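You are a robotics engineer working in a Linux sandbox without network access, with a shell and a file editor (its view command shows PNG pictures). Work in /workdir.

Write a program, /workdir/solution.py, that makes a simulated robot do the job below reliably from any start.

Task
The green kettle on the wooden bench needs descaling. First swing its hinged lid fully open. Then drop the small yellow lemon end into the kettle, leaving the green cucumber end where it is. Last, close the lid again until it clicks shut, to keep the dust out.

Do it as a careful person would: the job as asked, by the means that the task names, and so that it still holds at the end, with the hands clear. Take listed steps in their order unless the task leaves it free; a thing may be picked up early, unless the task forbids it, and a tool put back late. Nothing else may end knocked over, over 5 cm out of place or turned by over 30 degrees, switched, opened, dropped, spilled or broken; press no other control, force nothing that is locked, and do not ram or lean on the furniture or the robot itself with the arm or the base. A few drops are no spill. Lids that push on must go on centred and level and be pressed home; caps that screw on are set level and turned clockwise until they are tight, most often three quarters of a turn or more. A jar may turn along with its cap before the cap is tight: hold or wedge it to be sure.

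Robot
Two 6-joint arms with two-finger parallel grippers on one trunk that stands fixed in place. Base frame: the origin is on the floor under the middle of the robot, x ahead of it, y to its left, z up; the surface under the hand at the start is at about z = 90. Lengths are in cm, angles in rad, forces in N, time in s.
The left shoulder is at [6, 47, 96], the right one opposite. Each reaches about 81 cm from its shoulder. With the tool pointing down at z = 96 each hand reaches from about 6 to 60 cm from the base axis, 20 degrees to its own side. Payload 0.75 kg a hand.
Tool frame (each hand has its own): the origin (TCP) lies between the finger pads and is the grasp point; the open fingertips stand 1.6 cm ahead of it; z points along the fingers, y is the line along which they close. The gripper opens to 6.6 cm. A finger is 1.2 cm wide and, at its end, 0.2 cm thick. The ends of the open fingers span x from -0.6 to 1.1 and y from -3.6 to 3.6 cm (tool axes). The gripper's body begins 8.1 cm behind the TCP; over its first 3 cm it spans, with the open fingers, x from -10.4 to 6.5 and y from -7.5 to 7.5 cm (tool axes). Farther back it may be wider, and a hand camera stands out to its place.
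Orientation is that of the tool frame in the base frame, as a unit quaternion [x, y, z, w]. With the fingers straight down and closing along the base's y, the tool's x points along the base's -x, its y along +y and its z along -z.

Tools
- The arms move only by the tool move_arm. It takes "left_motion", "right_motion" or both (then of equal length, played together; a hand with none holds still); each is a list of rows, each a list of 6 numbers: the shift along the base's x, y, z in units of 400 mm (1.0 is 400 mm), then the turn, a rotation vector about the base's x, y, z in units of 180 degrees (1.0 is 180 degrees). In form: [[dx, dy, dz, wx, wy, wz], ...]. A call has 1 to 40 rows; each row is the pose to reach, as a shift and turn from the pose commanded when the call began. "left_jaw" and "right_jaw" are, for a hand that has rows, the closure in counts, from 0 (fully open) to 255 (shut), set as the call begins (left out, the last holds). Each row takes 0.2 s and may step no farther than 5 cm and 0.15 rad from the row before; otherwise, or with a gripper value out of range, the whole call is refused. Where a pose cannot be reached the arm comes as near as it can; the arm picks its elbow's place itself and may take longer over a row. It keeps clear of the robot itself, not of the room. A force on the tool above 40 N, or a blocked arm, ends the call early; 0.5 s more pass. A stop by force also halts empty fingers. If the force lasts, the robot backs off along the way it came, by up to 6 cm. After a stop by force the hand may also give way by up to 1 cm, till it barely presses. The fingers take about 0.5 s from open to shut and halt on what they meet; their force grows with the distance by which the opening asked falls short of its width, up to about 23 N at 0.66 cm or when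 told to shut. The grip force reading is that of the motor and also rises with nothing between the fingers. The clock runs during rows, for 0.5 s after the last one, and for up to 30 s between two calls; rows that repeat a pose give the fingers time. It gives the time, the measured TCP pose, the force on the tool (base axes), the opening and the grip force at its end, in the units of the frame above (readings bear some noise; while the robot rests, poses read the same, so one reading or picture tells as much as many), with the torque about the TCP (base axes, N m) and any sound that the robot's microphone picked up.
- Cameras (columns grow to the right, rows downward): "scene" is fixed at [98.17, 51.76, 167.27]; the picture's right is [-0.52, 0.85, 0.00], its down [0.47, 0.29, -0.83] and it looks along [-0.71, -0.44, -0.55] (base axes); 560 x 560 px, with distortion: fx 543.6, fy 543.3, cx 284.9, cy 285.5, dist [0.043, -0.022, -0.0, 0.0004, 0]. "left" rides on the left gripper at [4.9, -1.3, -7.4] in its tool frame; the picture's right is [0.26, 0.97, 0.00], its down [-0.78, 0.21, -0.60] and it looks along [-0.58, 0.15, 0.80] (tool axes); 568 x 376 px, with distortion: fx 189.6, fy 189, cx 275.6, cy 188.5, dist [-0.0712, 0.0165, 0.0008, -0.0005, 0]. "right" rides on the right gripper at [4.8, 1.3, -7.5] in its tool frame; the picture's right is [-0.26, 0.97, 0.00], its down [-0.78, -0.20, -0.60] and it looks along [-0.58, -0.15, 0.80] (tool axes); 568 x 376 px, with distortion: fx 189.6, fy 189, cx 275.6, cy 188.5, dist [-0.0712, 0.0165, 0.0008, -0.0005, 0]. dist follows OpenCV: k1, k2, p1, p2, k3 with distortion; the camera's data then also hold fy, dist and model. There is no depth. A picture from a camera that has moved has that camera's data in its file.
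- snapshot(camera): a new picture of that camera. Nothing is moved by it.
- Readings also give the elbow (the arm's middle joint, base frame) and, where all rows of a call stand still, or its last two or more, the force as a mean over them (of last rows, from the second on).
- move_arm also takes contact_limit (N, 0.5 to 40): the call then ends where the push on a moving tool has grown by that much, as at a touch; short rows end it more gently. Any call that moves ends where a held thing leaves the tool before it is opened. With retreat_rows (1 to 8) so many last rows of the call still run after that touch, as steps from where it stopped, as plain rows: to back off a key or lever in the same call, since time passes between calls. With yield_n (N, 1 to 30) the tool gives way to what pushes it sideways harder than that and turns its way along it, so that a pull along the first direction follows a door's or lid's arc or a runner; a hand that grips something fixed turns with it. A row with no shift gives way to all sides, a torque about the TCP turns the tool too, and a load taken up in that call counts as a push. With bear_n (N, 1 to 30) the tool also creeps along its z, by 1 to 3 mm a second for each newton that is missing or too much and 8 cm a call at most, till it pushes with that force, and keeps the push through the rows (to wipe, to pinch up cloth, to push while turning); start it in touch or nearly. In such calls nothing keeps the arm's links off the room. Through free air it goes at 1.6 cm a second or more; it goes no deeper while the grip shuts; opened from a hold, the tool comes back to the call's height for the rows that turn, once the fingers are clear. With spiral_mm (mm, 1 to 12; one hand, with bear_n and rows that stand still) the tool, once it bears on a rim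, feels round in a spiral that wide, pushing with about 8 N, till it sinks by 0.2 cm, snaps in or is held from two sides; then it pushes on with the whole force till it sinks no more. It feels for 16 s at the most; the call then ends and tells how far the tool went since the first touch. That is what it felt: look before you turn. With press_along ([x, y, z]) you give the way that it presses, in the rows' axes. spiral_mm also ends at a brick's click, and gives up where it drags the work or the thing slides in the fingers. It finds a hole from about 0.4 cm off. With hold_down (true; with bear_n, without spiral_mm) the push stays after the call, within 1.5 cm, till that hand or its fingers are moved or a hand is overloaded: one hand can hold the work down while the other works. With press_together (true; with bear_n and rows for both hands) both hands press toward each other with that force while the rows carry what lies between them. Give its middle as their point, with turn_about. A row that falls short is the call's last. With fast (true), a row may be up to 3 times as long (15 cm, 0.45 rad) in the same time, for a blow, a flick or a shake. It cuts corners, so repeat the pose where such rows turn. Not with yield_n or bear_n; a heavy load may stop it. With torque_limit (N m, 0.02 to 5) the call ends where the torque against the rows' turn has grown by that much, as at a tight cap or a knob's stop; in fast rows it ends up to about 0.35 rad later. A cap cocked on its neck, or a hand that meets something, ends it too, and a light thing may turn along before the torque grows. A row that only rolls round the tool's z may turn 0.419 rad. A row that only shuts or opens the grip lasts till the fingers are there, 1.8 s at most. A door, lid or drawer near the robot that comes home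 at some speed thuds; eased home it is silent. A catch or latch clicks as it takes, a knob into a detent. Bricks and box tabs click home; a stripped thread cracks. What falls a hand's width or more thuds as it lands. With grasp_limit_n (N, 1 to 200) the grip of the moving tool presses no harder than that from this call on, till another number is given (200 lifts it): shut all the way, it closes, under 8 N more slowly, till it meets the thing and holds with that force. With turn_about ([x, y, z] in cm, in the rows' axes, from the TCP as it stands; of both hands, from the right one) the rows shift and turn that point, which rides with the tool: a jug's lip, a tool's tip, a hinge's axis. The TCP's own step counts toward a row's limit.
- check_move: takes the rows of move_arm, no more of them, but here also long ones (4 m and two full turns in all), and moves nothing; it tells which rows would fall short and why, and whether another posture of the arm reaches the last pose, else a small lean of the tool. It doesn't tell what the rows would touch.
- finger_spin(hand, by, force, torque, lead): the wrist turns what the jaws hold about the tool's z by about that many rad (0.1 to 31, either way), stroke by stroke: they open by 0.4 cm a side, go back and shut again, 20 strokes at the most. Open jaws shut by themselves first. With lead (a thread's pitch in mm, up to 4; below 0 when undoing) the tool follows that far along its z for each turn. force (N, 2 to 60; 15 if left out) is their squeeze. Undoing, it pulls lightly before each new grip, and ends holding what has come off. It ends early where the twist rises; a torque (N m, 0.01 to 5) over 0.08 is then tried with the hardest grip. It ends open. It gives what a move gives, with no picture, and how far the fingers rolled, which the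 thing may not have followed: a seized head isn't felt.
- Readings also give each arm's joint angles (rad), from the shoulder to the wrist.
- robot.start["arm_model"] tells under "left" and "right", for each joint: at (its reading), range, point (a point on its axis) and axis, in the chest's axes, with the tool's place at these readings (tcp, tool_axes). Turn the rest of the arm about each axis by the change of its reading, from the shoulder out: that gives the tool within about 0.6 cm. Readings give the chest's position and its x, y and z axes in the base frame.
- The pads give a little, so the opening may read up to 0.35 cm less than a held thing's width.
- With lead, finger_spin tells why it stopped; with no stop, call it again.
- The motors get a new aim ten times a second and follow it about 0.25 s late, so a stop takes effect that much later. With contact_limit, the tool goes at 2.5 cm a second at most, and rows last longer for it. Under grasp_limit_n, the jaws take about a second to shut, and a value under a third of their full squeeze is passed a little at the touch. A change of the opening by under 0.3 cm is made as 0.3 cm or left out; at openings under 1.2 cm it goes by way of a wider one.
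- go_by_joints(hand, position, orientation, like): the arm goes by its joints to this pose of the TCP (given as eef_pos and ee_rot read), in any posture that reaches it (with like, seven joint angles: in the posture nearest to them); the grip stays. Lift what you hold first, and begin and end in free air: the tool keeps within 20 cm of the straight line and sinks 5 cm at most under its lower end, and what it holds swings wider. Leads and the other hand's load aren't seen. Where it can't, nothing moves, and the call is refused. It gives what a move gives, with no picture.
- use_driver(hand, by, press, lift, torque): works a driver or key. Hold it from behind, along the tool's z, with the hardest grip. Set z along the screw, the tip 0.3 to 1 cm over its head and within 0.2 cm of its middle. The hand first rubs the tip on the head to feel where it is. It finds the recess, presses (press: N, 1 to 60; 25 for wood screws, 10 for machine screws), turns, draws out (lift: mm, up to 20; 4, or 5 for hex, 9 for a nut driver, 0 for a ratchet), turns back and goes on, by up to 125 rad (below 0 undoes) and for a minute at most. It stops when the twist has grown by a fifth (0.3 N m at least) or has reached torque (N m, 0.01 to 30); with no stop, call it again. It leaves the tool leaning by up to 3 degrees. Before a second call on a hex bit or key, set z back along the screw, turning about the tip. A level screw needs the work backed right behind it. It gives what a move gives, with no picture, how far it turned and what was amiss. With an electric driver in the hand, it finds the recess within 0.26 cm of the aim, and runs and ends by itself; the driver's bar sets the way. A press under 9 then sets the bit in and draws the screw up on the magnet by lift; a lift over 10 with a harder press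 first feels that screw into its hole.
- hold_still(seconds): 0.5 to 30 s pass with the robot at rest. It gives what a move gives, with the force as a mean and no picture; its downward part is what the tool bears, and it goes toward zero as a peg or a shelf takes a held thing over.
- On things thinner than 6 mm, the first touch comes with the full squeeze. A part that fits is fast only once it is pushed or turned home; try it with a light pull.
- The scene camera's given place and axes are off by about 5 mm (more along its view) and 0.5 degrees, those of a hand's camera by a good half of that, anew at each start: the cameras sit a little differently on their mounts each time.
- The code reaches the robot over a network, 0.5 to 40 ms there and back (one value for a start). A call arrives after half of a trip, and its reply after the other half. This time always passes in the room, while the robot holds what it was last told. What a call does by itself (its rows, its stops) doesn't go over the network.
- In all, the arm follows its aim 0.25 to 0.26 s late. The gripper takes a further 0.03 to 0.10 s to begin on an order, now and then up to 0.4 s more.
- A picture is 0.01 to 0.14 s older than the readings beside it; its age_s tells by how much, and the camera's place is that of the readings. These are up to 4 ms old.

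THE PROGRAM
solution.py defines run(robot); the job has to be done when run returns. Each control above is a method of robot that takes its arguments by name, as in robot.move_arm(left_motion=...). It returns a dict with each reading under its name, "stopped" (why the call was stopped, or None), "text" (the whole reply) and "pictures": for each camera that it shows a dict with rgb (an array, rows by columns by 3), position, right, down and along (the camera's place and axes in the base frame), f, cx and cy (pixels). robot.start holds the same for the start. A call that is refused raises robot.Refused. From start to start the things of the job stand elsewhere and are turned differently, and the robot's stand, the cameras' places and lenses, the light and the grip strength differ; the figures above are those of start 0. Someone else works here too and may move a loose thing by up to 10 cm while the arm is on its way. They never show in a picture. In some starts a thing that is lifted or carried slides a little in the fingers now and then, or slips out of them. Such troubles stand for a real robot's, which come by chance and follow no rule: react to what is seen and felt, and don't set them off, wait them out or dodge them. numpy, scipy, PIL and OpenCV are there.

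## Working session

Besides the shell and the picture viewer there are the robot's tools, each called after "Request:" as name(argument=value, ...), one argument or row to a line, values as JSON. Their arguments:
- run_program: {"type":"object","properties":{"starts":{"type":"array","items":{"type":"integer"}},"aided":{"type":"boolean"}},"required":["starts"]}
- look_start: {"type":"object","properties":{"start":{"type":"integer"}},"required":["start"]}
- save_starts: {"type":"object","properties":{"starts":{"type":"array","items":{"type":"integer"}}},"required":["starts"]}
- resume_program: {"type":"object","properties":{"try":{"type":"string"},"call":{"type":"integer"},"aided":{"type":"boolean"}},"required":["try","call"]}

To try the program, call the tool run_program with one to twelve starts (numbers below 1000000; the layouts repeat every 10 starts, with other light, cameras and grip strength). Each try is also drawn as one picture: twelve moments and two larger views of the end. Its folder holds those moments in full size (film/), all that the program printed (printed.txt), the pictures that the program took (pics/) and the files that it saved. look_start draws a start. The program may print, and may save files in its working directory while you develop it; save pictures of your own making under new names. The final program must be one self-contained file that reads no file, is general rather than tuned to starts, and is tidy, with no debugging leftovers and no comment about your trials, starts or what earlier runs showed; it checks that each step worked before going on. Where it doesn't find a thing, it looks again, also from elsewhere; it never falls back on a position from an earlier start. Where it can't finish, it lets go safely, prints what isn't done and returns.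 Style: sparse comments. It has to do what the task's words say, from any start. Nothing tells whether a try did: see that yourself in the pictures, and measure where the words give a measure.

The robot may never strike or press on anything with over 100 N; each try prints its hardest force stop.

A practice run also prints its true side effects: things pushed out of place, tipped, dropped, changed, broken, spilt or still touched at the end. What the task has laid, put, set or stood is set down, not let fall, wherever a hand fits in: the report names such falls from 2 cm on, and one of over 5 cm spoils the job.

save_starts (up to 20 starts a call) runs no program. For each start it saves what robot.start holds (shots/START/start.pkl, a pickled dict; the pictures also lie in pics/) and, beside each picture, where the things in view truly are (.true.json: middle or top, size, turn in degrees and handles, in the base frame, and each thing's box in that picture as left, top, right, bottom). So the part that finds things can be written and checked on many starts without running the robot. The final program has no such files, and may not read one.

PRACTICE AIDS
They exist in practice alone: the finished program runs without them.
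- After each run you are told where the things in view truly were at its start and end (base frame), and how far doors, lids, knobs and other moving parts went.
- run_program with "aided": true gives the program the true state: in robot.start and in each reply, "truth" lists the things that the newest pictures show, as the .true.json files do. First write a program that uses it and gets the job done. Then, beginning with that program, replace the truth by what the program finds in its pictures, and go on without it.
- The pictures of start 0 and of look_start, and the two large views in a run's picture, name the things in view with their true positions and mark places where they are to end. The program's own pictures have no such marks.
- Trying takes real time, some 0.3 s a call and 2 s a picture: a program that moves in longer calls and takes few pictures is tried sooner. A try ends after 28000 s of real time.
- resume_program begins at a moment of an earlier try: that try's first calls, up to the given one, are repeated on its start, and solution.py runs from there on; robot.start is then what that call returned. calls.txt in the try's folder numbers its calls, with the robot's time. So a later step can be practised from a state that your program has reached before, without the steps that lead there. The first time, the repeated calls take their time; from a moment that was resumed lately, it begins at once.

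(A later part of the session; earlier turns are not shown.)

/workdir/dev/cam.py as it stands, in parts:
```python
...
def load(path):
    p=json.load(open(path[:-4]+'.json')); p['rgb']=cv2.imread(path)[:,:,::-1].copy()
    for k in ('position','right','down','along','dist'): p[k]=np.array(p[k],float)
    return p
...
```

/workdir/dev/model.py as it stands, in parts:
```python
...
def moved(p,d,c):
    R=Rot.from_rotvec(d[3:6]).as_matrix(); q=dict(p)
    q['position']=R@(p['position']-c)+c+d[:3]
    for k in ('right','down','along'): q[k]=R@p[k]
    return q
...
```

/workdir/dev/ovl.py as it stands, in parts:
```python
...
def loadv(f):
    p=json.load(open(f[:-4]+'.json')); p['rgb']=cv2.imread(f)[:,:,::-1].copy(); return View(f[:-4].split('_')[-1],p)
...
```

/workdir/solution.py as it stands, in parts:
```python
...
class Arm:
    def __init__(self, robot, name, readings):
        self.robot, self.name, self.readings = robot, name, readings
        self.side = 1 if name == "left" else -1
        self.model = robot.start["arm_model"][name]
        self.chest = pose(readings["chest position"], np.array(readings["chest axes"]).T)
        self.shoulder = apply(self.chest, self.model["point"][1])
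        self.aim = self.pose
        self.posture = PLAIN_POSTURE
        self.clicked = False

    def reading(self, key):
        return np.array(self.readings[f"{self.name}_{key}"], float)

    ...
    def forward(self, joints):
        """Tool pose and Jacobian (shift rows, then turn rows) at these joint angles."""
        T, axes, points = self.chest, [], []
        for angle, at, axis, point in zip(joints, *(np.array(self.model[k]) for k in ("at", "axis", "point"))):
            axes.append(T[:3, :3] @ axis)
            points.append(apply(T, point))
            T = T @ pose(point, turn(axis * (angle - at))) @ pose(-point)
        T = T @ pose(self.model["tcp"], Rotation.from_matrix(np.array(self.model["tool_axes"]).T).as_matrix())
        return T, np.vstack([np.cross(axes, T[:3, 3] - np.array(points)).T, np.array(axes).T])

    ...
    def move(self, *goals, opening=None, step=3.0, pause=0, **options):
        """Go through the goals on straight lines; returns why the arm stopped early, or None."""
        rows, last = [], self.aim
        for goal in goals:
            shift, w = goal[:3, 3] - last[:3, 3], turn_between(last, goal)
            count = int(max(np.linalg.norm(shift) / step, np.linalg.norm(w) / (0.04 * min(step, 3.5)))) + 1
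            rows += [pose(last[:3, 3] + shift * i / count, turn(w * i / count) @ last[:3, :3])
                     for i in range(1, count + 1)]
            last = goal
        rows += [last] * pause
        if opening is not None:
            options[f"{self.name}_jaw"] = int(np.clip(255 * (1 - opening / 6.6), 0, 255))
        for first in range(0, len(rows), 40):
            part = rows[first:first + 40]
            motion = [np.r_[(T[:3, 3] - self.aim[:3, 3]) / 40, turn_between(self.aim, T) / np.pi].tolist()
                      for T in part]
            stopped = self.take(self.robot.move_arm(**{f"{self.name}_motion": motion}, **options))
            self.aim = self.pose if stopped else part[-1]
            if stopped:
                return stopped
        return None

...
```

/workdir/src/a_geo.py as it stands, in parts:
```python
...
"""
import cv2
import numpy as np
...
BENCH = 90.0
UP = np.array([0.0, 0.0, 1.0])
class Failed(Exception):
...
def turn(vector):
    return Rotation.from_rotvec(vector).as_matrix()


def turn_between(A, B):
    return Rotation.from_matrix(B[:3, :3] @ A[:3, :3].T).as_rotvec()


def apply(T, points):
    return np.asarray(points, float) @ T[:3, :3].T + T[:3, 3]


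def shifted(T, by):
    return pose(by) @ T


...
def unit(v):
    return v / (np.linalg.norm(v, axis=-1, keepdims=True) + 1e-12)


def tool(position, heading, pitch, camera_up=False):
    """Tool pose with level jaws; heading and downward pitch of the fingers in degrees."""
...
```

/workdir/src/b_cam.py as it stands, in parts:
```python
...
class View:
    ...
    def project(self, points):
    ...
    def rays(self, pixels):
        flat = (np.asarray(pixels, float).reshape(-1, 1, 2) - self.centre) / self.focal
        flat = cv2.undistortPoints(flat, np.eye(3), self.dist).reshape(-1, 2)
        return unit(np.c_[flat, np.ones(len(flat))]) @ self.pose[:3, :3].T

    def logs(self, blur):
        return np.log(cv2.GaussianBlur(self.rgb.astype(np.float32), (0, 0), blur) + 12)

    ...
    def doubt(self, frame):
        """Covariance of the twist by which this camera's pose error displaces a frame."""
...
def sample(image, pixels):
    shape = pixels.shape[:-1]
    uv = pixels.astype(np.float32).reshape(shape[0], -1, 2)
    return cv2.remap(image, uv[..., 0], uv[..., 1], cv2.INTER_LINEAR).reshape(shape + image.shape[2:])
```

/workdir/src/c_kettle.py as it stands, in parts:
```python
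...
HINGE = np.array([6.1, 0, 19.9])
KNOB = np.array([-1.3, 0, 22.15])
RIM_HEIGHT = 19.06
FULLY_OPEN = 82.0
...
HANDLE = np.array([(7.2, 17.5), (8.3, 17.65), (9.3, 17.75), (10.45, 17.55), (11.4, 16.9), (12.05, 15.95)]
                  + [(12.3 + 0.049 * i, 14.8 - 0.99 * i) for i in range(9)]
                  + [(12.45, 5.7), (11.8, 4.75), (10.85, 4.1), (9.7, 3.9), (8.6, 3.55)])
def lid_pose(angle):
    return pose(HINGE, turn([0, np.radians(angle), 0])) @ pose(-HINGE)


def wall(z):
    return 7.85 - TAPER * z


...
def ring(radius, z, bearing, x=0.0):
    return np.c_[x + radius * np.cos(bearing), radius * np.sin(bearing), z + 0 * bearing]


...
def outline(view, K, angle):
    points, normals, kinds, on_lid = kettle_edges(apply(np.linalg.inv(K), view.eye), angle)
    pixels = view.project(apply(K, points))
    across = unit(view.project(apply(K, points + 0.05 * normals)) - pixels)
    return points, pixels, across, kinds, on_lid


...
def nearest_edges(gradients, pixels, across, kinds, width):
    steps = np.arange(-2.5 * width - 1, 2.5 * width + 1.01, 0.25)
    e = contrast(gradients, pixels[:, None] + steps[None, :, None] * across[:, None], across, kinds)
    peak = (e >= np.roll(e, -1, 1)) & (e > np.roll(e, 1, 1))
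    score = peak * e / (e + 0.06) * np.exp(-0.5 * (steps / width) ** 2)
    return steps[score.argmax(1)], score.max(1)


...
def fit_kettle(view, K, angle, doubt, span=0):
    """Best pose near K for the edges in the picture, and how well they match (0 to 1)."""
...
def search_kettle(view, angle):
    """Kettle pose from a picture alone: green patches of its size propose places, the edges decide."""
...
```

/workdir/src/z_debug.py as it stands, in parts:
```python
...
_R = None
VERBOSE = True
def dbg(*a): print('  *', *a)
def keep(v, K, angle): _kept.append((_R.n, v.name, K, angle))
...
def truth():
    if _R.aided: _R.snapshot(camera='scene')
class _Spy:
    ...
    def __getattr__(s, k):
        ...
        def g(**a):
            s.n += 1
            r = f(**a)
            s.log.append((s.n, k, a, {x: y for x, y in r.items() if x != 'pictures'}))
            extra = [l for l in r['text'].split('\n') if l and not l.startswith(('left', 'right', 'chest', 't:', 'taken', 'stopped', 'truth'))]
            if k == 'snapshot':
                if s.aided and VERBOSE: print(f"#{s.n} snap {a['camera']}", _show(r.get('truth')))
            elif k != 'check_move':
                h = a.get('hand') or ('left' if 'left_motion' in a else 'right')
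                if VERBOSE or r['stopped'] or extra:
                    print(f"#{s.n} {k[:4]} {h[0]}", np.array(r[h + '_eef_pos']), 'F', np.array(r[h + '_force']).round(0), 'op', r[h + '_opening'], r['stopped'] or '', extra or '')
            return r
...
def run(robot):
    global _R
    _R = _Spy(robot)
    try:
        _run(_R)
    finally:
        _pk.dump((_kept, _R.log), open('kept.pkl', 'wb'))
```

View /tmp/m.png

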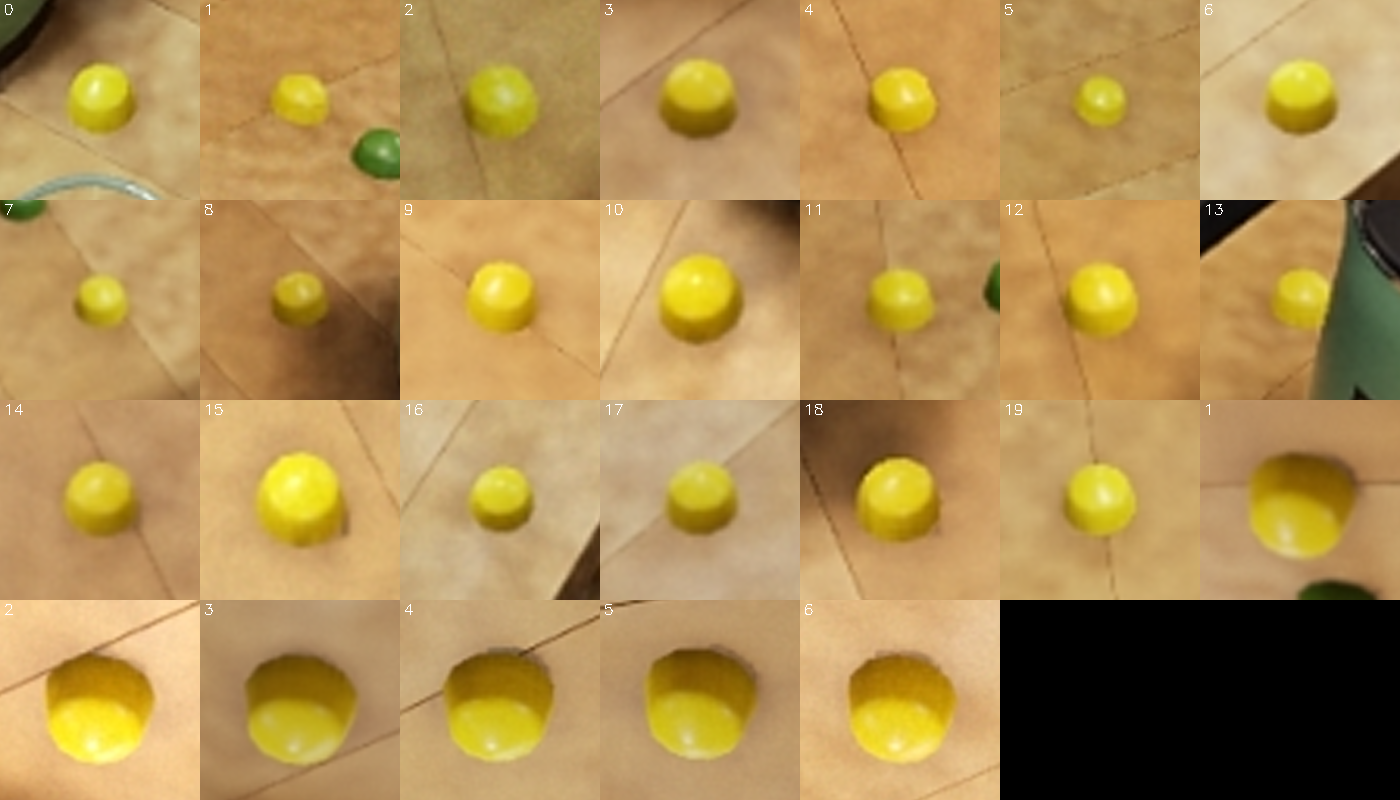

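```bash
cd /workdir/src; cat >> c_kettle.py <<'EOF'
def lid_angle(view, K, angles):
    """Which of these lid angles the picture bears out best."""
    gradients = view.gradients(0.8)

    def support(angle):
        _, pixels, across, kinds, on_lid = outline(view, K, angle)
        score = nearest_edges(gradients, pixels, across, kinds, 1.5)[1][on_lid]
        return score.sum() / max(sample(view.free, pixels[None])[0][on_lid].sum(), 25)

    return max(angles, key=support)


def standing(K, eye):
    """K stood upright on the bench without changing where it appears from eye."""
    foot = eye + (K[:3, 3] - eye) * (BENCH - eye[2]) / (K[2, 3] - eye[2])
    return pose(foot, turn(UP * np.arctan2(K[1, 0], K[0, 0])))


EOF
cat > d_lemon.py <<'EOF'
# ---------------------------------------------------------------- the lemon and cucumber ends

END_SHAPE = np.vstack([ring(radius, z, np.linspace(0, 2 * np.pi, 16, endpoint=False))
                       for radius, z in ((1.47, 0), (1.25, 1.35), (0.6, 1.75))])


def patch(pixels):
    m = cv2.moments(cv2.convexHull(np.float32(pixels)))
    area = max(m["m00"], 1e-6)
    return np.array([m["m10"], m["m01"]]) / area, area


def find_ends(view, yellow, saturation=0.65):
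    """Where yellow or green end pieces stand, ranged by their apparent size."""
    r, g, b = np.moveaxis(view.logs(0.6), 2, 0)
    mask = (r - g > -0.12) & (2 * g - b - r > saturation) if yellow else (r - g < -0.14) & (g - b > 0.4)
    count, labels, stats, _ = cv2.connectedComponentsWithStats(mask.astype(np.uint8), connectivity=4)
    found = []
    for label in np.flatnonzero(stats[1:count, 4] >= 25) + 1:
        v, u = np.nonzero(labels == label)
        middle, area = patch(np.c_[u, v])
        area += 1.1 * np.sqrt(area)
        if len(u) < 0.7 * area or max(np.ptp(u), np.ptp(v)) > 2.2 * min(np.ptp(u), np.ptp(v)):
            continue
        if yellow and np.percentile((r - g)[v, u], 25) > 0.24:
            continue
        sight = view.rays(middle)[0]
        place = view.eye + sight * view.focal[0] * 2.5 / np.sqrt(area) - 0.8 * UP
        for _ in range(4):
            drawn_middle, drawn_area = patch(view.project(place + END_SHAPE))
            distance = np.linalg.norm(place + 0.8 * UP - view.eye)
            place += distance * (sight * np.sqrt(drawn_area / area) - view.rays(drawn_middle)[0])
        found.append(place)
    return found


def ends_on_bench(view, yellow):
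    found = []
    for place in find_ends(view, yellow):
        distance = np.linalg.norm(place - view.eye)
        stretch = (BENCH - view.eye[2]) / min(place[2] - view.eye[2], -1e-6)
        if 0.68 < stretch < 1.25 or abs(place[2] - BENCH) < 3.5:
            found.append(place if distance < 25 else view.eye + (place - view.eye) * stretch)
    return [place for place in found if 15 < place[0] < 66 and abs(place[1]) < 60]


def nearest(places, to):
    return min(places, key=lambda place: np.linalg.norm(place - to), default=None)


EOF
cat > e_arm.py <<'EOF'
# ---------------------------------------------------------------- the arms

# Joint angles near each posture. FLIPPED has the camera on top and leaves room to roll with the lid.
PLAIN = (0.5, 0, 0, 1.5, 0, 1.2, 0)
SIDEWAYS = (0.5, 0.3, 0, 1.3, 1.5, 1.0, 1.55)
FLIPPED = (0.5, 0.3, 0, 1.3, -1.5, -1.0, -1.7)
JOINT_STIFFNESS = 100.0 * np.array([165, 235, np.inf, 350, 55, 75, 50])
# How far each joint's aim has to lead it while it turns backwards and forwards.
JOINT_LEAD = 0.001 * np.array([[-2, -32, 0, -15, -5, -8, -6], [3, -3, 0, 3, 5, 6, 6]])
STRAIGHT_ELBOW = 0.3
WRIST = np.array([0, 0, -20.0])
WIDE = 6.6


def between(A, B, step, turn_step):
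    shift, w = B[:3, 3] - A[:3, 3], turn_between(A, B)
    count = int(max(np.linalg.norm(shift) / step, np.linalg.norm(w) / turn_step)) + 1
    return [pose(A[:3, 3] + shift * i / count, turn(w * i / count) @ A[:3, :3]) for i in range(1, count + 1)]


def back(T, distance):
    return T @ pose([0, 0, -distance])


class Rig:
    """The robot, its latest readings and what it has heard."""

    def __init__(self, robot):
        self.robot, self.readings, self.heard = robot, dict(robot.start), []
        self.arms = [Arm(self, name) for name in ("left", "right")]

    def take(self, reply):
        self.readings.update(reply)
        self.heard += [line for line in reply["text"].splitlines() if line.startswith("heard")]
        if reply["stopped"]:
            for arm in self.arms:
                arm.aim = arm.pose
        return reply["stopped"]

    def look(self, camera):
        return View(camera, self.robot.snapshot(camera=camera)["pictures"][camera])


class Arm:
    def __init__(self, rig, name):
        self.rig, self.name, self.side = rig, name, 1 if name == "left" else -1
        model = rig.readings["arm_model"][name]
        self.links = list(zip(*(np.array(model[key], float) for key in ("at", "axis", "point"))))
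        self.tip = pose(model["tcp"], Rotation.from_matrix(np.array(model["tool_axes"]).T).as_matrix())
        self.chest = pose(rig.readings["chest position"], np.array(rig.readings["chest axes"]).T)
        self.shoulder = apply(self.chest, model["point"][1])
        self.aim, self.posture, self.lead = self.pose, PLAIN, JOINT_LEAD.copy()

    def reading(self, key):
        return np.array(self.rig.readings[f"{self.name}_{key}"], float)

    @property
    def pose(self):
        return pose(self.reading("eef_pos"), Rotation.from_quat(self.reading("ee_rot")).as_matrix())

    @property
    def opening(self):
        return float(self.reading("opening"))

    def look(self):
        return self.rig.look(self.name)

    def stretch(self, T):
        return np.linalg.norm(apply(T, WRIST) - self.shoulder)

    def bearing(self, point):
        return np.degrees(np.arctan2(point[1] - self.shoulder[1], point[0] - self.shoulder[0]))

    def forward(self, joints):
        """Tool pose and Jacobian (shift rows, then turn rows) at these joint angles."""
        T, axes, points = self.chest, [], []
        for angle, (at, axis, point) in zip(joints, self.links):
            axes.append(T[:3, :3] @ axis)
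            points.append(apply(T, point))
            T = T @ pose(point, turn(axis * (angle - at))) @ pose(-point)
        T = T @ self.tip
        return T, np.vstack([np.cross(axes, T[:3, 3] - np.array(points)).T, np.array(axes).T])

    def inverse(self, goal, near=None):
        joints = self.reading("joint angles") if near is None else np.array(near, float)
        weight = np.array([1, 1, 1, 20, 20, 20])
        for _ in range(40):
            T, J = self.forward(joints)
            J = J * weight[:, None]
            miss = weight * np.r_[goal[:3, 3] - T[:3, 3], turn_between(T, goal)]
            step = J.T @ np.linalg.solve(J @ J.T + np.eye(6), miss)
            joints = joints + step * min(1, 0.3 / (np.abs(step).max() + 1e-9))
            joints[3] = max(joints[3], STRAIGHT_ELBOW)
            if np.abs(step).max() < 1e-4:
                break
        return joints

    def send(self, aims, pause=2, opening=None, **options):
        """Play these aims; returns why the robot stopped early, or None."""
        rows = [self.aim]
        for aim in aims:
            rows += between(rows[-1], aim, 4.5, 0.14)
        rows = rows[1:] + rows[-1:] * pause
        if opening is not None:
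            options[f"{self.name}_jaw"] = int(np.clip(255 * (1 - opening / WIDE), 0, 255))
        for first in range(0, len(rows), 40):
            part = rows[first:first + 40]
            motion = [np.r_[(T[:3, 3] - self.aim[:3, 3]) / 40, turn_between(self.aim, T) / np.pi].tolist()
                      for T in part]
            self.aim = part[-1]
            stopped = self.rig.take(self.rig.robot.move_arm(**{f"{self.name}_motion": motion}, **options))
            if stopped:
                return stopped
        return None

    def move(self, *goals, step=3.0, free=True, **options):
        """Go through the goals on straight lines, leading each joint by its friction lag."""
        joints = self.inverse(self.pose)
        lead = np.clip(self.inverse(self.aim) - joints, *self.lead)
        path, aims, run = [self.pose], [], np.zeros(7)
        for goal in goals:
            path += between(path[-1], goal, step, 0.04 * step)
        for T in path[1:]:
            change = self.inverse(T, joints) - joints
            joints = joints + change
            run = np.where(run * change > 0, run + change, change)
            lead = np.where(run > 0.002, self.lead[1], np.where(run < -0.002, self.lead[0], lead))
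            aims.append(self.forward(joints + lead)[0])
        stopped = self.send(aims, **options)
        if free and not stopped:
            lag = self.inverse(self.aim) - self.inverse(self.pose)
            for lead, turned in zip(self.lead, (run < -0.03, run > 0.03)):
                lead[turned] += 0.7 * np.clip(lag - lead, -0.025, 0.025)[turned]
            self.lead.sort(axis=0)
        return stopped

    def travel(self, *goals, within=1.0, **options):
        for _ in range(3):
            if self.move(*goals, **options):
                options["step"] = 1.5
                goals = goals[np.argmin([np.linalg.norm((T - self.pose)[:3, 3]) for T in goals]):]
                continue
            goals = goals[-1:]
            if np.linalg.norm((goals[0] - self.pose)[:3, 3]) < within:
                return
        if np.linalg.norm((goals[-1] - self.pose)[:3, 3]) > within + 2:
            raise Failed(f"the {self.name} hand did not get to its place")

    def push(self, T, force):
        """Aim so that the soft joints push with this force while the tool is held at T."""
        joints = self.inverse(T)
        strain = self.forward(joints)[1][:3].T @ force / JOINT_STIFFNESS
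        aim = self.forward(joints + strain)[0]
        return self.send(between(self.aim, aim, 1.5, 0.05), pause=1)

    def jaws(self, opening, **options):
        return self.send([], pause=5, opening=opening, **options)

    def change_posture(self, goal, posture):
        start, end = self.reading("joint angles"), self.inverse(goal, posture)
        count = int(np.abs(end - start).max() / 1.1) + 1
        for i in range(1, count + 1):
            joints = start + (end - start) * i / count
            self.aim = self.forward(joints)[0]
            self.rig.take(self.rig.robot.go_by_joints(
                hand=self.name, position=self.aim[:3, 3].tolist(), like=joints.tolist(),
                orientation=Rotation.from_matrix(self.aim[:3, :3]).as_quat().tolist()))
        self.posture = posture


EOF
cat > f_job.py <<'EOF'
# ---------------------------------------------------------------- where the hands go

# Points on the gripper (fingers, rail, camera, and the housing opposite the camera), in the tool's frame.
GRIPPER = np.array([(x, side * y, z) for side in (-1, 1) for x, y, z in
                    [(0, 2.9, 1.6), (1.4, 4.2, -1.5), (-1.4, 4.2, -1.5), (2.7, 5.8, -5.5), (-2.7, 5.8, -5.5)]
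                    + [(x, y, z) for z in (-8.1, -11) for x, y in
                       [(2.5, 7.5), (-2.5, 7.5), (2.5, 4), (-2.5, 4), (6.5, 3), (-6.5, 2.2), (-10.4, 2.2)]]])
# Balls (x, y, z, radius) that cover the kettle with its open lid, spout, switch and handle.
KETTLE_BALLS = np.array([(0, 0, z, wall(z)) for z in range(1, 16, 2)]
                        + [(*p, 1.2) for p in ring(4.9, 18.3, np.arange(0, 6.28, 0.4))]
                        + [(-6.3, 0, 18, 1.8), (5.5, -9.5, 2, 3)]
                        + [(5.3, y, z, 1.8) for y in (-4, -2, 0, 2, 4) for z in (21.5, 24, 26.5, 29)]
                        + [(x, 0, z, 1.2) for x, z in HANDLE])
LONGEST_STRETCH = 59.4


def gap(T, balls):
    return (np.linalg.norm(apply(T, GRIPPER)[:, None] - balls[:, :3], axis=2) - balls[:, 3]).min()


def beside(arm, position, pitch, heading=76):
    """A camera-up pose in the kettle's frame, pointing in from the arm's own side."""
    return tool(position, -heading * arm.side, pitch, camera_up=True)


def lookout(arm, distance=18):
    return back(beside(arm, [-1.5, 0, 25], 18), distance)


def knob_grip(arm, pitch):
    """The knob lies 1 cm into the jaws, and the wedge-shaped fingers just touch the lid's edge."""
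    return back(beside(arm, KNOB + UP * (0.35 - 0.1 * pitch + 0.2), pitch, 101), -1)


def lid_fork(arm, angle, depth=0.0):
    """The jaws lie either side of the lid's edge; the hand rolls less than the lid, to spare the wrist."""
    position = apply(lid_pose(angle), [-1, arm.side * (4.2 - depth), 19.3])
    roll = np.interp(angle, [15, FULLY_OPEN], [-65, -8])
    return pose(position, turn([0, np.radians(roll), 0])) @ beside(arm, [0, 0, 0], 0, 90)


def fingertips_at(point, heading, pitch):
    return back(tool(point, heading, pitch), 1.6)


def lemon_grasp(arm, lemon, K, cucumbers):
    """The way to take the lemon end that keeps the gripper clear of the kettle and the cucumber end."""
    def grasp(swing, pitch):
        return fingertips_at(lemon + 0.5 * UP, arm.bearing(lemon) + swing, pitch) @ pose([0, 0, 0.2])

    def merit(choice):
        T = grasp(*choice)
        way = [back(T, distance) for distance in (0, 3, 7, 14)]
        room = 2 * min(3, *(gap(np.linalg.inv(K) @ P, KETTLE_BALLS) for P in way))
        room += sum(min(2, *(gap(P, np.array([[*(c + 0.6 * UP), 1.5]])) for P in way)) for c in cucumbers)
        return room - 0.02 * abs(choice[0]) - 0.02 * abs(choice[1] - 65) - max(0, arm.stretch(T) - 57)

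    return grasp(*max(((swing, pitch) for swing in range(-60, 61, 10) for pitch in (50, 55, 60, 65, 72)), key=merit))


def drop_pose(arm, K):
    point = apply(K, [-1, 0, RIM_HEIGHT + 2])
    poses = [fingertips_at(point, arm.bearing(point), pitch) for pitch in (45, 40, 35, 30, 25, 20)]
    return next((T for T in poses if arm.stretch(T) < 56.5), poses[-1])


def short_of(T, distance, rise):
    return shifted(T, rise * UP - distance * unit(T[:3, 2] * [1, 1, 0]))


# ---------------------------------------------------------------- the job

class Job:
    def __init__(self, robot):
        self.rig = Rig(robot)
        self.arms = self.rig.arms
        self.kettle = {}  # the kettle's pose as each arm's own readings have it
        self.lemon = None
        self.cucumbers = []

    def other(self, arm):
        return self.arms[arm is self.arms[0]]

    def lid_hand(self):
        return min(self.arms, key=lambda a: a.stretch(self.kettle["bench"] @ lid_pose(FULLY_OPEN) @ knob_grip(a, 5)))

    # ---- looking

    def survey(self):
        """Pictures of the bench from more and more places."""
        yield self.rig.look("scene")
        for arm in self.arms:
            yield arm.look()
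        for heading in (40, 15, 60):
            for arm in self.arms:
                self.withdraw(arm)
                reach = 36 * turn(-arm.side * np.radians(heading) * UP)[:, 0]
                arm.change_posture(tool([*(arm.shoulder + reach)[:2], BENCH + 30], -arm.side * heading, 70), PLAIN)
                yield arm.look()
            yield self.rig.look("scene")

    def note_kettle(self, K, eye):
        self.kettle = dict.fromkeys(("bench", "left", "right"), standing(K, eye))

    def find_kettle(self, angle, views):
        for view in views:
            K, match = search_kettle(view, angle)
            dbg('search', view.name, match)
            if match > 0.45:
                return self.note_kettle(K, view.eye)
        raise Failed("the kettle was not found")

    def sight_kettle(self, arm, angle, span):
        """Measure the kettle with this hand's camera; returns how far its top is from where it was expected."""
        view, expected = arm.look(), self.kettle[arm.name]
        K, match = fit_kettle(view, expected, angle, view.doubt(expected), span)
        dbg('see', arm.name, angle, apply(K, 19 * UP), np.degrees(Rotation.from_matrix(K[:3, :3]).as_rotvec()), 'off', apply(K, 19 * UP) - apply(expected, 19 * UP), round(match, 2)); keep(view, K, angle)
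        if match < 0.36:
            self.find_kettle(angle, itertools.chain([view], self.survey()))
            return np.inf
        self.kettle[arm.name] = K
        self.view = view
        return np.linalg.norm(apply(K, 19 * UP) - apply(expected, 19 * UP))

    def approach(self, arm, posture, stations, angle):
        """Step through poses in the kettle's frame, measuring the kettle anew at each; start over if it moved."""
        for _ in range(4):
            for i, station in enumerate(stations):
                goal = self.kettle[arm.name] @ station
                if arm.posture != posture:
                    self.withdraw(arm)
                    arm.change_posture(goal, posture)
                else:
                    arm.travel(goal, opening=WIDE)
                if self.sight_kettle(arm, angle, 16 if i else 36) > (2.5 if i else 8):
                    break
            else:
                return self.kettle[arm.name]
        raise Failed("the kettle could not be measured")

    def lid_is_open(self, arm, expected):
        K = self.approach(arm, FLIPPED if arm.posture == FLIPPED else SIDEWAYS, [lookout(arm)], expected)
        angle = lid_angle(self.view, K, (0, 3, 20, 40, 60, 70, 76, FULLY_OPEN))
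        dbg('lid angle', angle)
        return angle > 70

    def find_lemon(self, views):
        for view in views:
            lemons = ends_on_bench(view, True)
            K = self.kettle["bench"]
            lemons = [p for p in lemons if np.linalg.norm((p - K[:3, 3])[:2]) > 7]
            if lemons:
                self.lemon = nearest(lemons, K[:3, 3] if self.lemon is None else self.lemon)
                self.cucumbers = ends_on_bench(view, False) or self.cucumbers
                return True
        return False

    def withdraw(self, arm):
        """Back the hand off if it is near the kettle or the bench."""
        if arm.pose[2, 3] < BENCH + 15:
            arm.travel(shifted(back(arm.pose, 6), 10 * UP), within=2)
        if self.kettle and np.linalg.norm((arm.pose - self.kettle[arm.name])[:2, 3]) < 12:
            arm.travel(short_of(arm.pose, 12, 3), within=2)

    # ---- opening the lid

    def hold_kettle(self, arm):
        """Bear down on the spout, for the catch is stronger than the kettle is heavy."""
        posture = FLIPPED if arm.posture == FLIPPED else SIDEWAYS
        K = self.approach(arm, posture, [lookout(arm), lookout(arm, 5)], 0)
        rest = K @ beside(arm, [-6.5, 0, 20], 20)
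        arm.travel(shifted(rest, 3.5 * UP), opening=0, within=0.6)
        arm.move(rest, step=1.5, free=False)
        arm.push(rest, -25 * UP)
        miss = np.linalg.norm((arm.pose - rest)[:3, 3])
        dbg('holder', apply(np.linalg.inv(K), arm.pose[:3, 3]))
        return rest if miss < 1.3 else None

    def take_knob(self, arm):
        far = knob_grip(arm, 5)
        K = self.approach(arm, FLIPPED, [shifted(back(far, 12), 6 * UP), shifted(back(far, 3.5), 3.5 * UP)], 0)
        pitch = next((p for p in np.arange(10, 2, -0.5)
                      if arm.stretch(K @ lid_pose(FULLY_OPEN) @ knob_grip(arm, p)) < LONGEST_STRETCH), 2)
        grip = K @ knob_grip(arm, pitch)
        arm.travel(shifted(grip, 2.2 * UP), opening=3.8, within=0.4, step=2)
        arm.move(shifted(grip, -0.7 * UP), step=1, free=False)
        arm.jaws(0, grasp_limit_n=200)
        dbg('knob', pitch, apply(np.linalg.inv(grip), arm.pose[:3, 3]), arm.opening)
        return holds_knob(arm)

    def swing_open(self, hand, holder, rest):
        K, held = self.kettle[hand.name], hand.pose
        grip = np.linalg.inv(K) @ held

        def swing(*angles):
            stopped = hand.move(*[K @ lid_pose(a) @ grip for a in angles], step=1.2, free=False)
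            if stopped and holds_knob(hand):
                holder.push(rest, -25 * UP)

        def angle():
            now, shut = apply(np.linalg.inv(K), hand.pose[:3, 3]) - HINGE, grip[:3, 3] - HINGE
            return np.degrees(np.arctan2(now[2], -now[0]) - np.arctan2(shut[2], -shut[0]))

        for force in range(10, 36, 2):
            hand.push(held, force * K[:3, 2])
            dbg('pull', force, round(angle(), 1), hand.opening)
            if angle() > 2.5 and holds_knob(hand):
                swing(14)
            if angle() > 9 or not holds_knob(hand):
                break
        if angle() <= 9 or not holds_knob(hand):
            if holds_knob(hand):
                hand.move(held, step=1, free=False)
            return
        for end in (40, 65, FULLY_OPEN, FULLY_OPEN + 3, FULLY_OPEN + 5):
            before = angle()
            if holds_knob(hand):
                swing(*np.arange(end, before, -6)[::-1], end)
            dbg('swing', end, round(angle(), 1), hand.stretch(hand.pose)); truth()
            if end > FULLY_OPEN and before > FULLY_OPEN - 5 and angle() - before < 1.5:
                break

    def release_knob(self, arm):
        arm.jaws(WIDE - 1)
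        clear = arm.pose @ pose([1, 0, -2])
        arm.move(clear, back(clear, 9), step=1.5, opening=WIDE)

    def open_lid(self):
        for _ in range(4):
            hand = self.lid_hand()
            holder = self.other(hand)
            self.approach(hand, FLIPPED, [lookout(hand)], 0)
            rest = self.hold_kettle(holder)
            if rest is not None:
                if self.take_knob(hand):
                    self.swing_open(hand, holder, rest)
                self.release_knob(hand)
            holder.move(shifted(holder.pose, 3.5 * UP), step=1.5, free=False)
            self.withdraw(holder)
            if self.lid_is_open(hand, FULLY_OPEN):
                return
        raise Failed("the lid would not stay open")

    # ---- the lemon end

    def go_round_kettle(self, arm, goal):
        K = np.linalg.inv(self.kettle[arm.name])
        way = [goal]
        if min(gap(K @ T, KETTLE_BALLS) for T in between(arm.pose, goal, 2, 0.1)) < 1.5:
            way = [shifted(T, 10 * unit((arm.shoulder - T[:3, 3]) * [1, 1, 0])) for T in (arm.pose, goal)] + way
        return way

    def take_lemon(self, arm):
        for _ in range(4):
            grasp = lemon_grasp(arm, self.lemon, self.kettle[arm.name], self.cucumbers)
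            for distance in (15, 8, 3.5):
                arm.travel(*self.go_round_kettle(arm, back(grasp, distance)), opening=WIDE)
                before, view = self.lemon, arm.look()
                if not self.find_lemon([view]):
                    return False
                dbg('lemon', distance, self.lemon, self.cucumbers)
                if distance == 15:
                    grasp = lemon_grasp(arm, self.lemon, self.kettle[arm.name], self.cucumbers)
                else:
                    grasp = shifted(grasp, self.lemon - before)
                if np.linalg.norm(self.lemon - before) > (6 if distance == 15 else 2):
                    arm.travel(back(arm.pose, 15 - distance))
                    break
            else:
                arm.travel(back(grasp, 2.2), opening=5.4, within=0.35, step=1.5)
                arm.move(grasp, step=1, free=False)
                arm.jaws(0, grasp_limit_n=6)
                dbg('grasp', apply(np.linalg.inv(grasp), arm.pose[:3, 3]), arm.opening)
                if holds_lemon(arm):
                    arm.move(back(grasp, 5), step=1.5, free=False)
                    return holds_lemon(arm)
                arm.jaws(5.4)
                arm.travel(back(grasp, 8))
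        return False

    def carry_lemon(self, arm, watcher):
        """Bring the lemon end over the opening and let go; False if it was lost or had to be put back."""
        home = back(arm.pose, -5)
        drop = drop_pose(arm, self.kettle[arm.name])
        arm.move(*self.go_round_kettle(arm, short_of(drop, 10, 2)))
        before = self.kettle[watcher.name]
        if holds_lemon(arm) and not (self.sight_kettle(watcher, FULLY_OPEN, 16) < 1.5 and lid_angle(
                self.view, self.kettle[watcher.name], (3, FULLY_OPEN)) > 70):
            arm.travel(*self.go_round_kettle(arm, back(home, 5)), home)
            arm.jaws(5.4)
            return False
        for goal in (short_of(drop, 10, 2), shifted(drop, 1.5 * UP), drop):
            for _ in range(3):
                if holds_lemon(arm) and np.linalg.norm((goal - arm.pose)[:3, 3]) > 1:
                    arm.move(goal, step=2)
        released = holds_lemon(arm)
        truth()
        if released:
            arm.jaws(4.4)
        if np.linalg.norm((arm.pose - drop)[:2, 3]) < 9:
            arm.travel(shifted(arm.pose, 2 * UP), short_of(drop, 14, 4), step=2)
        return released

    def lemon_inside(self, arm):
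        posture = FLIPPED if arm.posture == FLIPPED else SIDEWAYS
        K = self.approach(arm, posture, [lookout(arm)], FULLY_OPEN)
        for x, y in ((-1.8, -4), (-3.5, -1.5)):
            over = K @ beside(arm, [x, y * arm.side, 29.5], 25)
            arm.travel(back(over, 10), over)
            places = [apply(np.linalg.inv(K), p) for p in find_ends(arm.look(), True, 0.4)]
            dbg('inside', places)
            inside = any(np.hypot(*p[:2]) < 7.5 and p[2] < 12 for p in places)
            arm.travel(back(over, 10))
            if inside:
                return True
        return False

    def put_lemon_in(self):
        for attempt in range(8):
            if (attempt or self.lemon is None) and not self.find_lemon(self.survey()):
                raise Failed("the lemon end was not found")
            arm = min(self.arms, key=lambda a: np.linalg.norm(a.shoulder - self.lemon))
            watcher = self.other(arm)
            if not self.lid_is_open(watcher, FULLY_OPEN):
                self.open_lid()
                continue
            K = self.kettle["bench"]
            self.approach(arm, PLAIN, [np.linalg.inv(K) @ short_of(drop_pose(arm, K), 14, 3)], FULLY_OPEN)
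            if not self.take_lemon(arm):
                self.withdraw(arm)
                continue
            self.carry_lemon(arm, watcher)
            self.withdraw(arm)
            if self.lemon_inside(self.lid_hand()):
                return
        raise Failed("the lemon end did not get into the kettle")

    # ---- closing the lid

    def lower_lid(self, arm):
        posture = FLIPPED if arm.posture == FLIPPED else SIDEWAYS
        K = self.approach(arm, posture, [lookout(arm), lid_fork(arm, FULLY_OPEN, -8)], FULLY_OPEN)
        arm.travel(K @ lid_fork(arm, FULLY_OPEN - 3), step=1.5, within=0.6)
        truth()
        arm.jaws(3.2)
        truth()
        for part in (np.arange(72, 45, -6), np.arange(42, 23, -6)):
            arm.move(*[K @ lid_fork(arm, angle) for angle in part], step=1.2)
            truth()
        arm.move(K @ lid_fork(arm, 17, -2), step=0.6)
        truth()
        arm.move(K @ lid_fork(arm, 14, -4), step=0.6)
        truth()
        arm.travel(K @ lid_fork(arm, 25, -10))

    def press_lid(self, arm):
        posture = FLIPPED if arm.posture == FLIPPED else SIDEWAYS
        K = self.approach(arm, posture, [lookout(arm), lookout(arm, 5)], 3)
        rest = K @ beside(arm, KNOB + 1.1 * UP, 20)
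        arm.travel(shifted(rest, 2.5 * UP), opening=0, within=0.6)
        arm.move(rest, step=1, free=False)
        for force in range(4, 34, 4):
            if self.clicked() or arm.push(rest, -force * UP):
                break
        dbg('press', force); truth()
        arm.move(shifted(rest, 3 * UP), step=1.5, free=False)
        arm.travel(K @ lookout(arm, 6), opening=WIDE)

    def clicked(self):
        return any("click" in line for line in self.rig.heard)

    def close_lid(self):
        self.rig.heard.clear()
        arm = self.lid_hand()
        for _ in range(3):
            if self.lid_is_open(arm, FULLY_OPEN):
                self.lower_lid(arm)
            self.press_lid(arm)
            self.sight_kettle(arm, 0, 16)
            angle = lid_angle(self.view, self.kettle[arm.name], np.arange(-2, 6, 0.5))
            dbg('final angle', angle)
            self.withdraw(arm)
            if self.clicked():
                return
        raise Failed("the lid did not click shut")


def holds_knob(arm):
    return 1.2 < arm.opening < 2.5


def holds_lemon(arm):
    return 1.2 < arm.opening < 3.5


def run(robot):
    job = Job(robot)
    first = View("scene", robot.start["pictures"]["scene"])
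    try:
        job.find_kettle(0, itertools.chain([first], job.survey()))
        job.find_lemon([first])
        job.open_lid()
        job.put_lemon_in()
        job.close_lid()
    except Failed as problem:
        print("Not done:", problem)
EOF
sed -i 's/^import cv2$/import itertools\n\nimport cv2/' a_geo.py
cat > build.sh <<'EOF'
cd /workdir/src; cat a_geo.py b_cam.py c_kettle.py d_lemon.py e_arm.py f_job.py z_debug.py > ../solution.py
EOF
python3 - <<'EOF'
import re
s=open('/workdir/src/z_debug.py').read()
s=s.replace("def dbg(*a): print('  *', *a)","""_out = []
def say(*a): _out.append(' '.join(str(x) for x in a))
def dbg(*a): say('  *', *a)""").replace('print(f"#','say(f"#').replace("_pk.dump((_kept, _R.log), open('kept.pkl', 'wb'))","_pk.dump((_kept, _R.log), open('kept.pkl', 'wb'))\n        open('trace.txt', 'w').write('\\n'.join(_out) + '\\n')")
open('/workdir/src/z_debug.py','w').write(s)
EOF
sh build.sh; cd /workdir; cat > dev/t_lemon.py <<'EOF'
import sys; sys.path.insert(0,'/workdir/dev')
from ovl import *
exec(open('/workdir/src/d_lemon.py').read())
for s in sorted(int(s) for s in os.listdir('/workdir/shots')):
    f=f'/workdir/shots/{s}/pics/000_scene.png'; v=loadv(f); T=json.load(open(f[:-4]+'.true.json')); T=T if isinstance(T,list) else T['things']
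    T={t['name']:np.array(t['centre']) for t in T}
    print(s,[(p-T.get('lemon end',0))[:2] for p in ends_on_bench(v,True)],[(p-T.get('cucumber end',0))[:2] for p in ends_on_bench(v,False)], [round((90-v.eye[2])/(p[2]-v.eye[2]),2) for p in find_ends(v,True) if 'lemon end' in T and np.linalg.norm(p-T['lemon end'])<30])
if len(sys.argv)>1:
  for s in range(1,7):
    for f in sorted(glob.glob(f'/workdir/runs/009_start{s}/pics/*_left.png'))[-4:]:
        v=loadv(f); print(s,ends_on_bench(v,True),ends_on_bench(v,False))
EOF
python3 dev/t_lemon.py 1 | sed 's/array//g; s/np.float64//g'
```

```text
0 [([-0.37,  0.3 ])] [([ -7.77, -41.53]), ([-0.35,  0.46])] [(0.98)]
1 [([-0.77,  1.15])] [([-0.78,  1.34]), ([  8.23, -66.7 ])] [(1.01)]
2 [([-0.46, -0.53])] [([-0.47, -0.37])] [(1.0)]
3 [([ 1.64, -0.41])] [([ 1.96, -0.43])] [(0.91)]
4 [([0.61, 0.24])] [([0.75, 0.55])] [(1.0)]
5 [([-0.37,  0.71])] [([-0.45,  1.03])] [(1.05)]
6 [([ 2.57, -0.57])] [] [(0.91)]
7 [([-0.21,  1.07])] [([-0.07,  1.31]), ([ 25.28, -69.01]), ([ 17.12, -78.25])] [(0.93)]
8 [([ 0.61, -1.33])] [([ 0.91, -1.33]), ([ 32.9 , -66.91])] [(0.93)]
9 [([0.33, 0.66])] [([ -8.29, -40.41]), ([0.15, 0.49])] [(0.96)]
10 [([ 0.13, -6.28]), ([0.14, 1.23])] [] [(0.87), (0.94)]
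11 [([-0.72,  0.81])] [([-0.69,  0.93])] [(0.98)]
12 [([ 0.03, -0.12])] [([0.04, 0.08])] [(1.01)]
13 [([ 0.95, -0.75])] [] [(0.98)]
14 [([-0.17, -0.53])] [([-0.08, -0.46])] [(0.93)]
15 [([ 0.66, -0.75])] [([  6.51, -54.  ])] [(0.99)]
16 [([ 25.24, -73.64]), ([-0.13, -0.56])] [([ 0.18, -0.77])] [(0.92)]
17 [([-0.01, -0.46])] [([  2.26, -23.9 ]), ([ 0.13, -0.51])] [(0.87)]
18 [([0.82, 0.15])] [] [(0.99)]
19 [([-0.67,  1.21])] [([-0.63,  1.38])] [(0.98)]
1 [([42.41, 32.54, 90.  ])] [([47.73, 33.11, 90.  ])]
1 [([41.9 , 32.46, 90.  ])] []
1 [([43.3, 31.4, 88.1])] [([47.06, 32.19, 90.  ])]
1 [([42.71, 31.23, 88.65])] [([46.89, 31.82, 90.  ])]
2 [([33.72, 17.27, 90.  ])] [([39.4 , 29.04, 90.  ])]
2 [([34.05, 17.68, 90.  ])] [([39.58, 29.41, 90.  ])]
2 [([35.31, 16.96, 88.2 ])] [([39.45, 29.52, 90.  ])]
2 [([35.23, 17.38, 88.75])] [([44.05, 30.93, 86.45])]
3 [([31.17, 10.47, 90.  ])] [([40.76, 25.68, 90.  ])]
3 [([31.07,  9.95, 90.  ])] [([41.09, 25.33, 90.  ])]
3 [([31.94,  8.66, 88.17])] [([40.91, 25.29, 90.  ])]
3 [([31.5 ,  9.07, 88.86])] []
4 [([33.28, 17.26, 90.  ])] [([38.99, 30.15, 90.  ])]
4 [([33.11, 18.28, 90.  ])] [([38.49, 30.81, 90.  ])]
4 [([34.95, 17.19, 87.67])] [([38.54, 30.82, 90.  ])]
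4 [([34.86, 17.69, 88.33])] [([43.47, 32.82, 86.01])]
5 [([35.9 , 27.06, 90.  ])] []
5 [([35.12, 26.98, 90.  ])] [([40.93, 48.82, 90.  ])]
5 [([36.77, 26.51, 88.46])] [([41.22, 49.02, 90.  ])]
5 [([36.7 , 27.04, 88.87])] [([ 58.34, -31.48,  90.  ])]
6 [([30.14, 14.43, 90.  ])] []
6 [([29.19, 15.25, 90.  ])] [([33.83, 30.7 , 90.  ])]
6 [([29.98, 14.56, 88.52])] [([33.58, 30.89, 90.  ])]
6 [([29.85, 14.98, 88.9 ])] []
```

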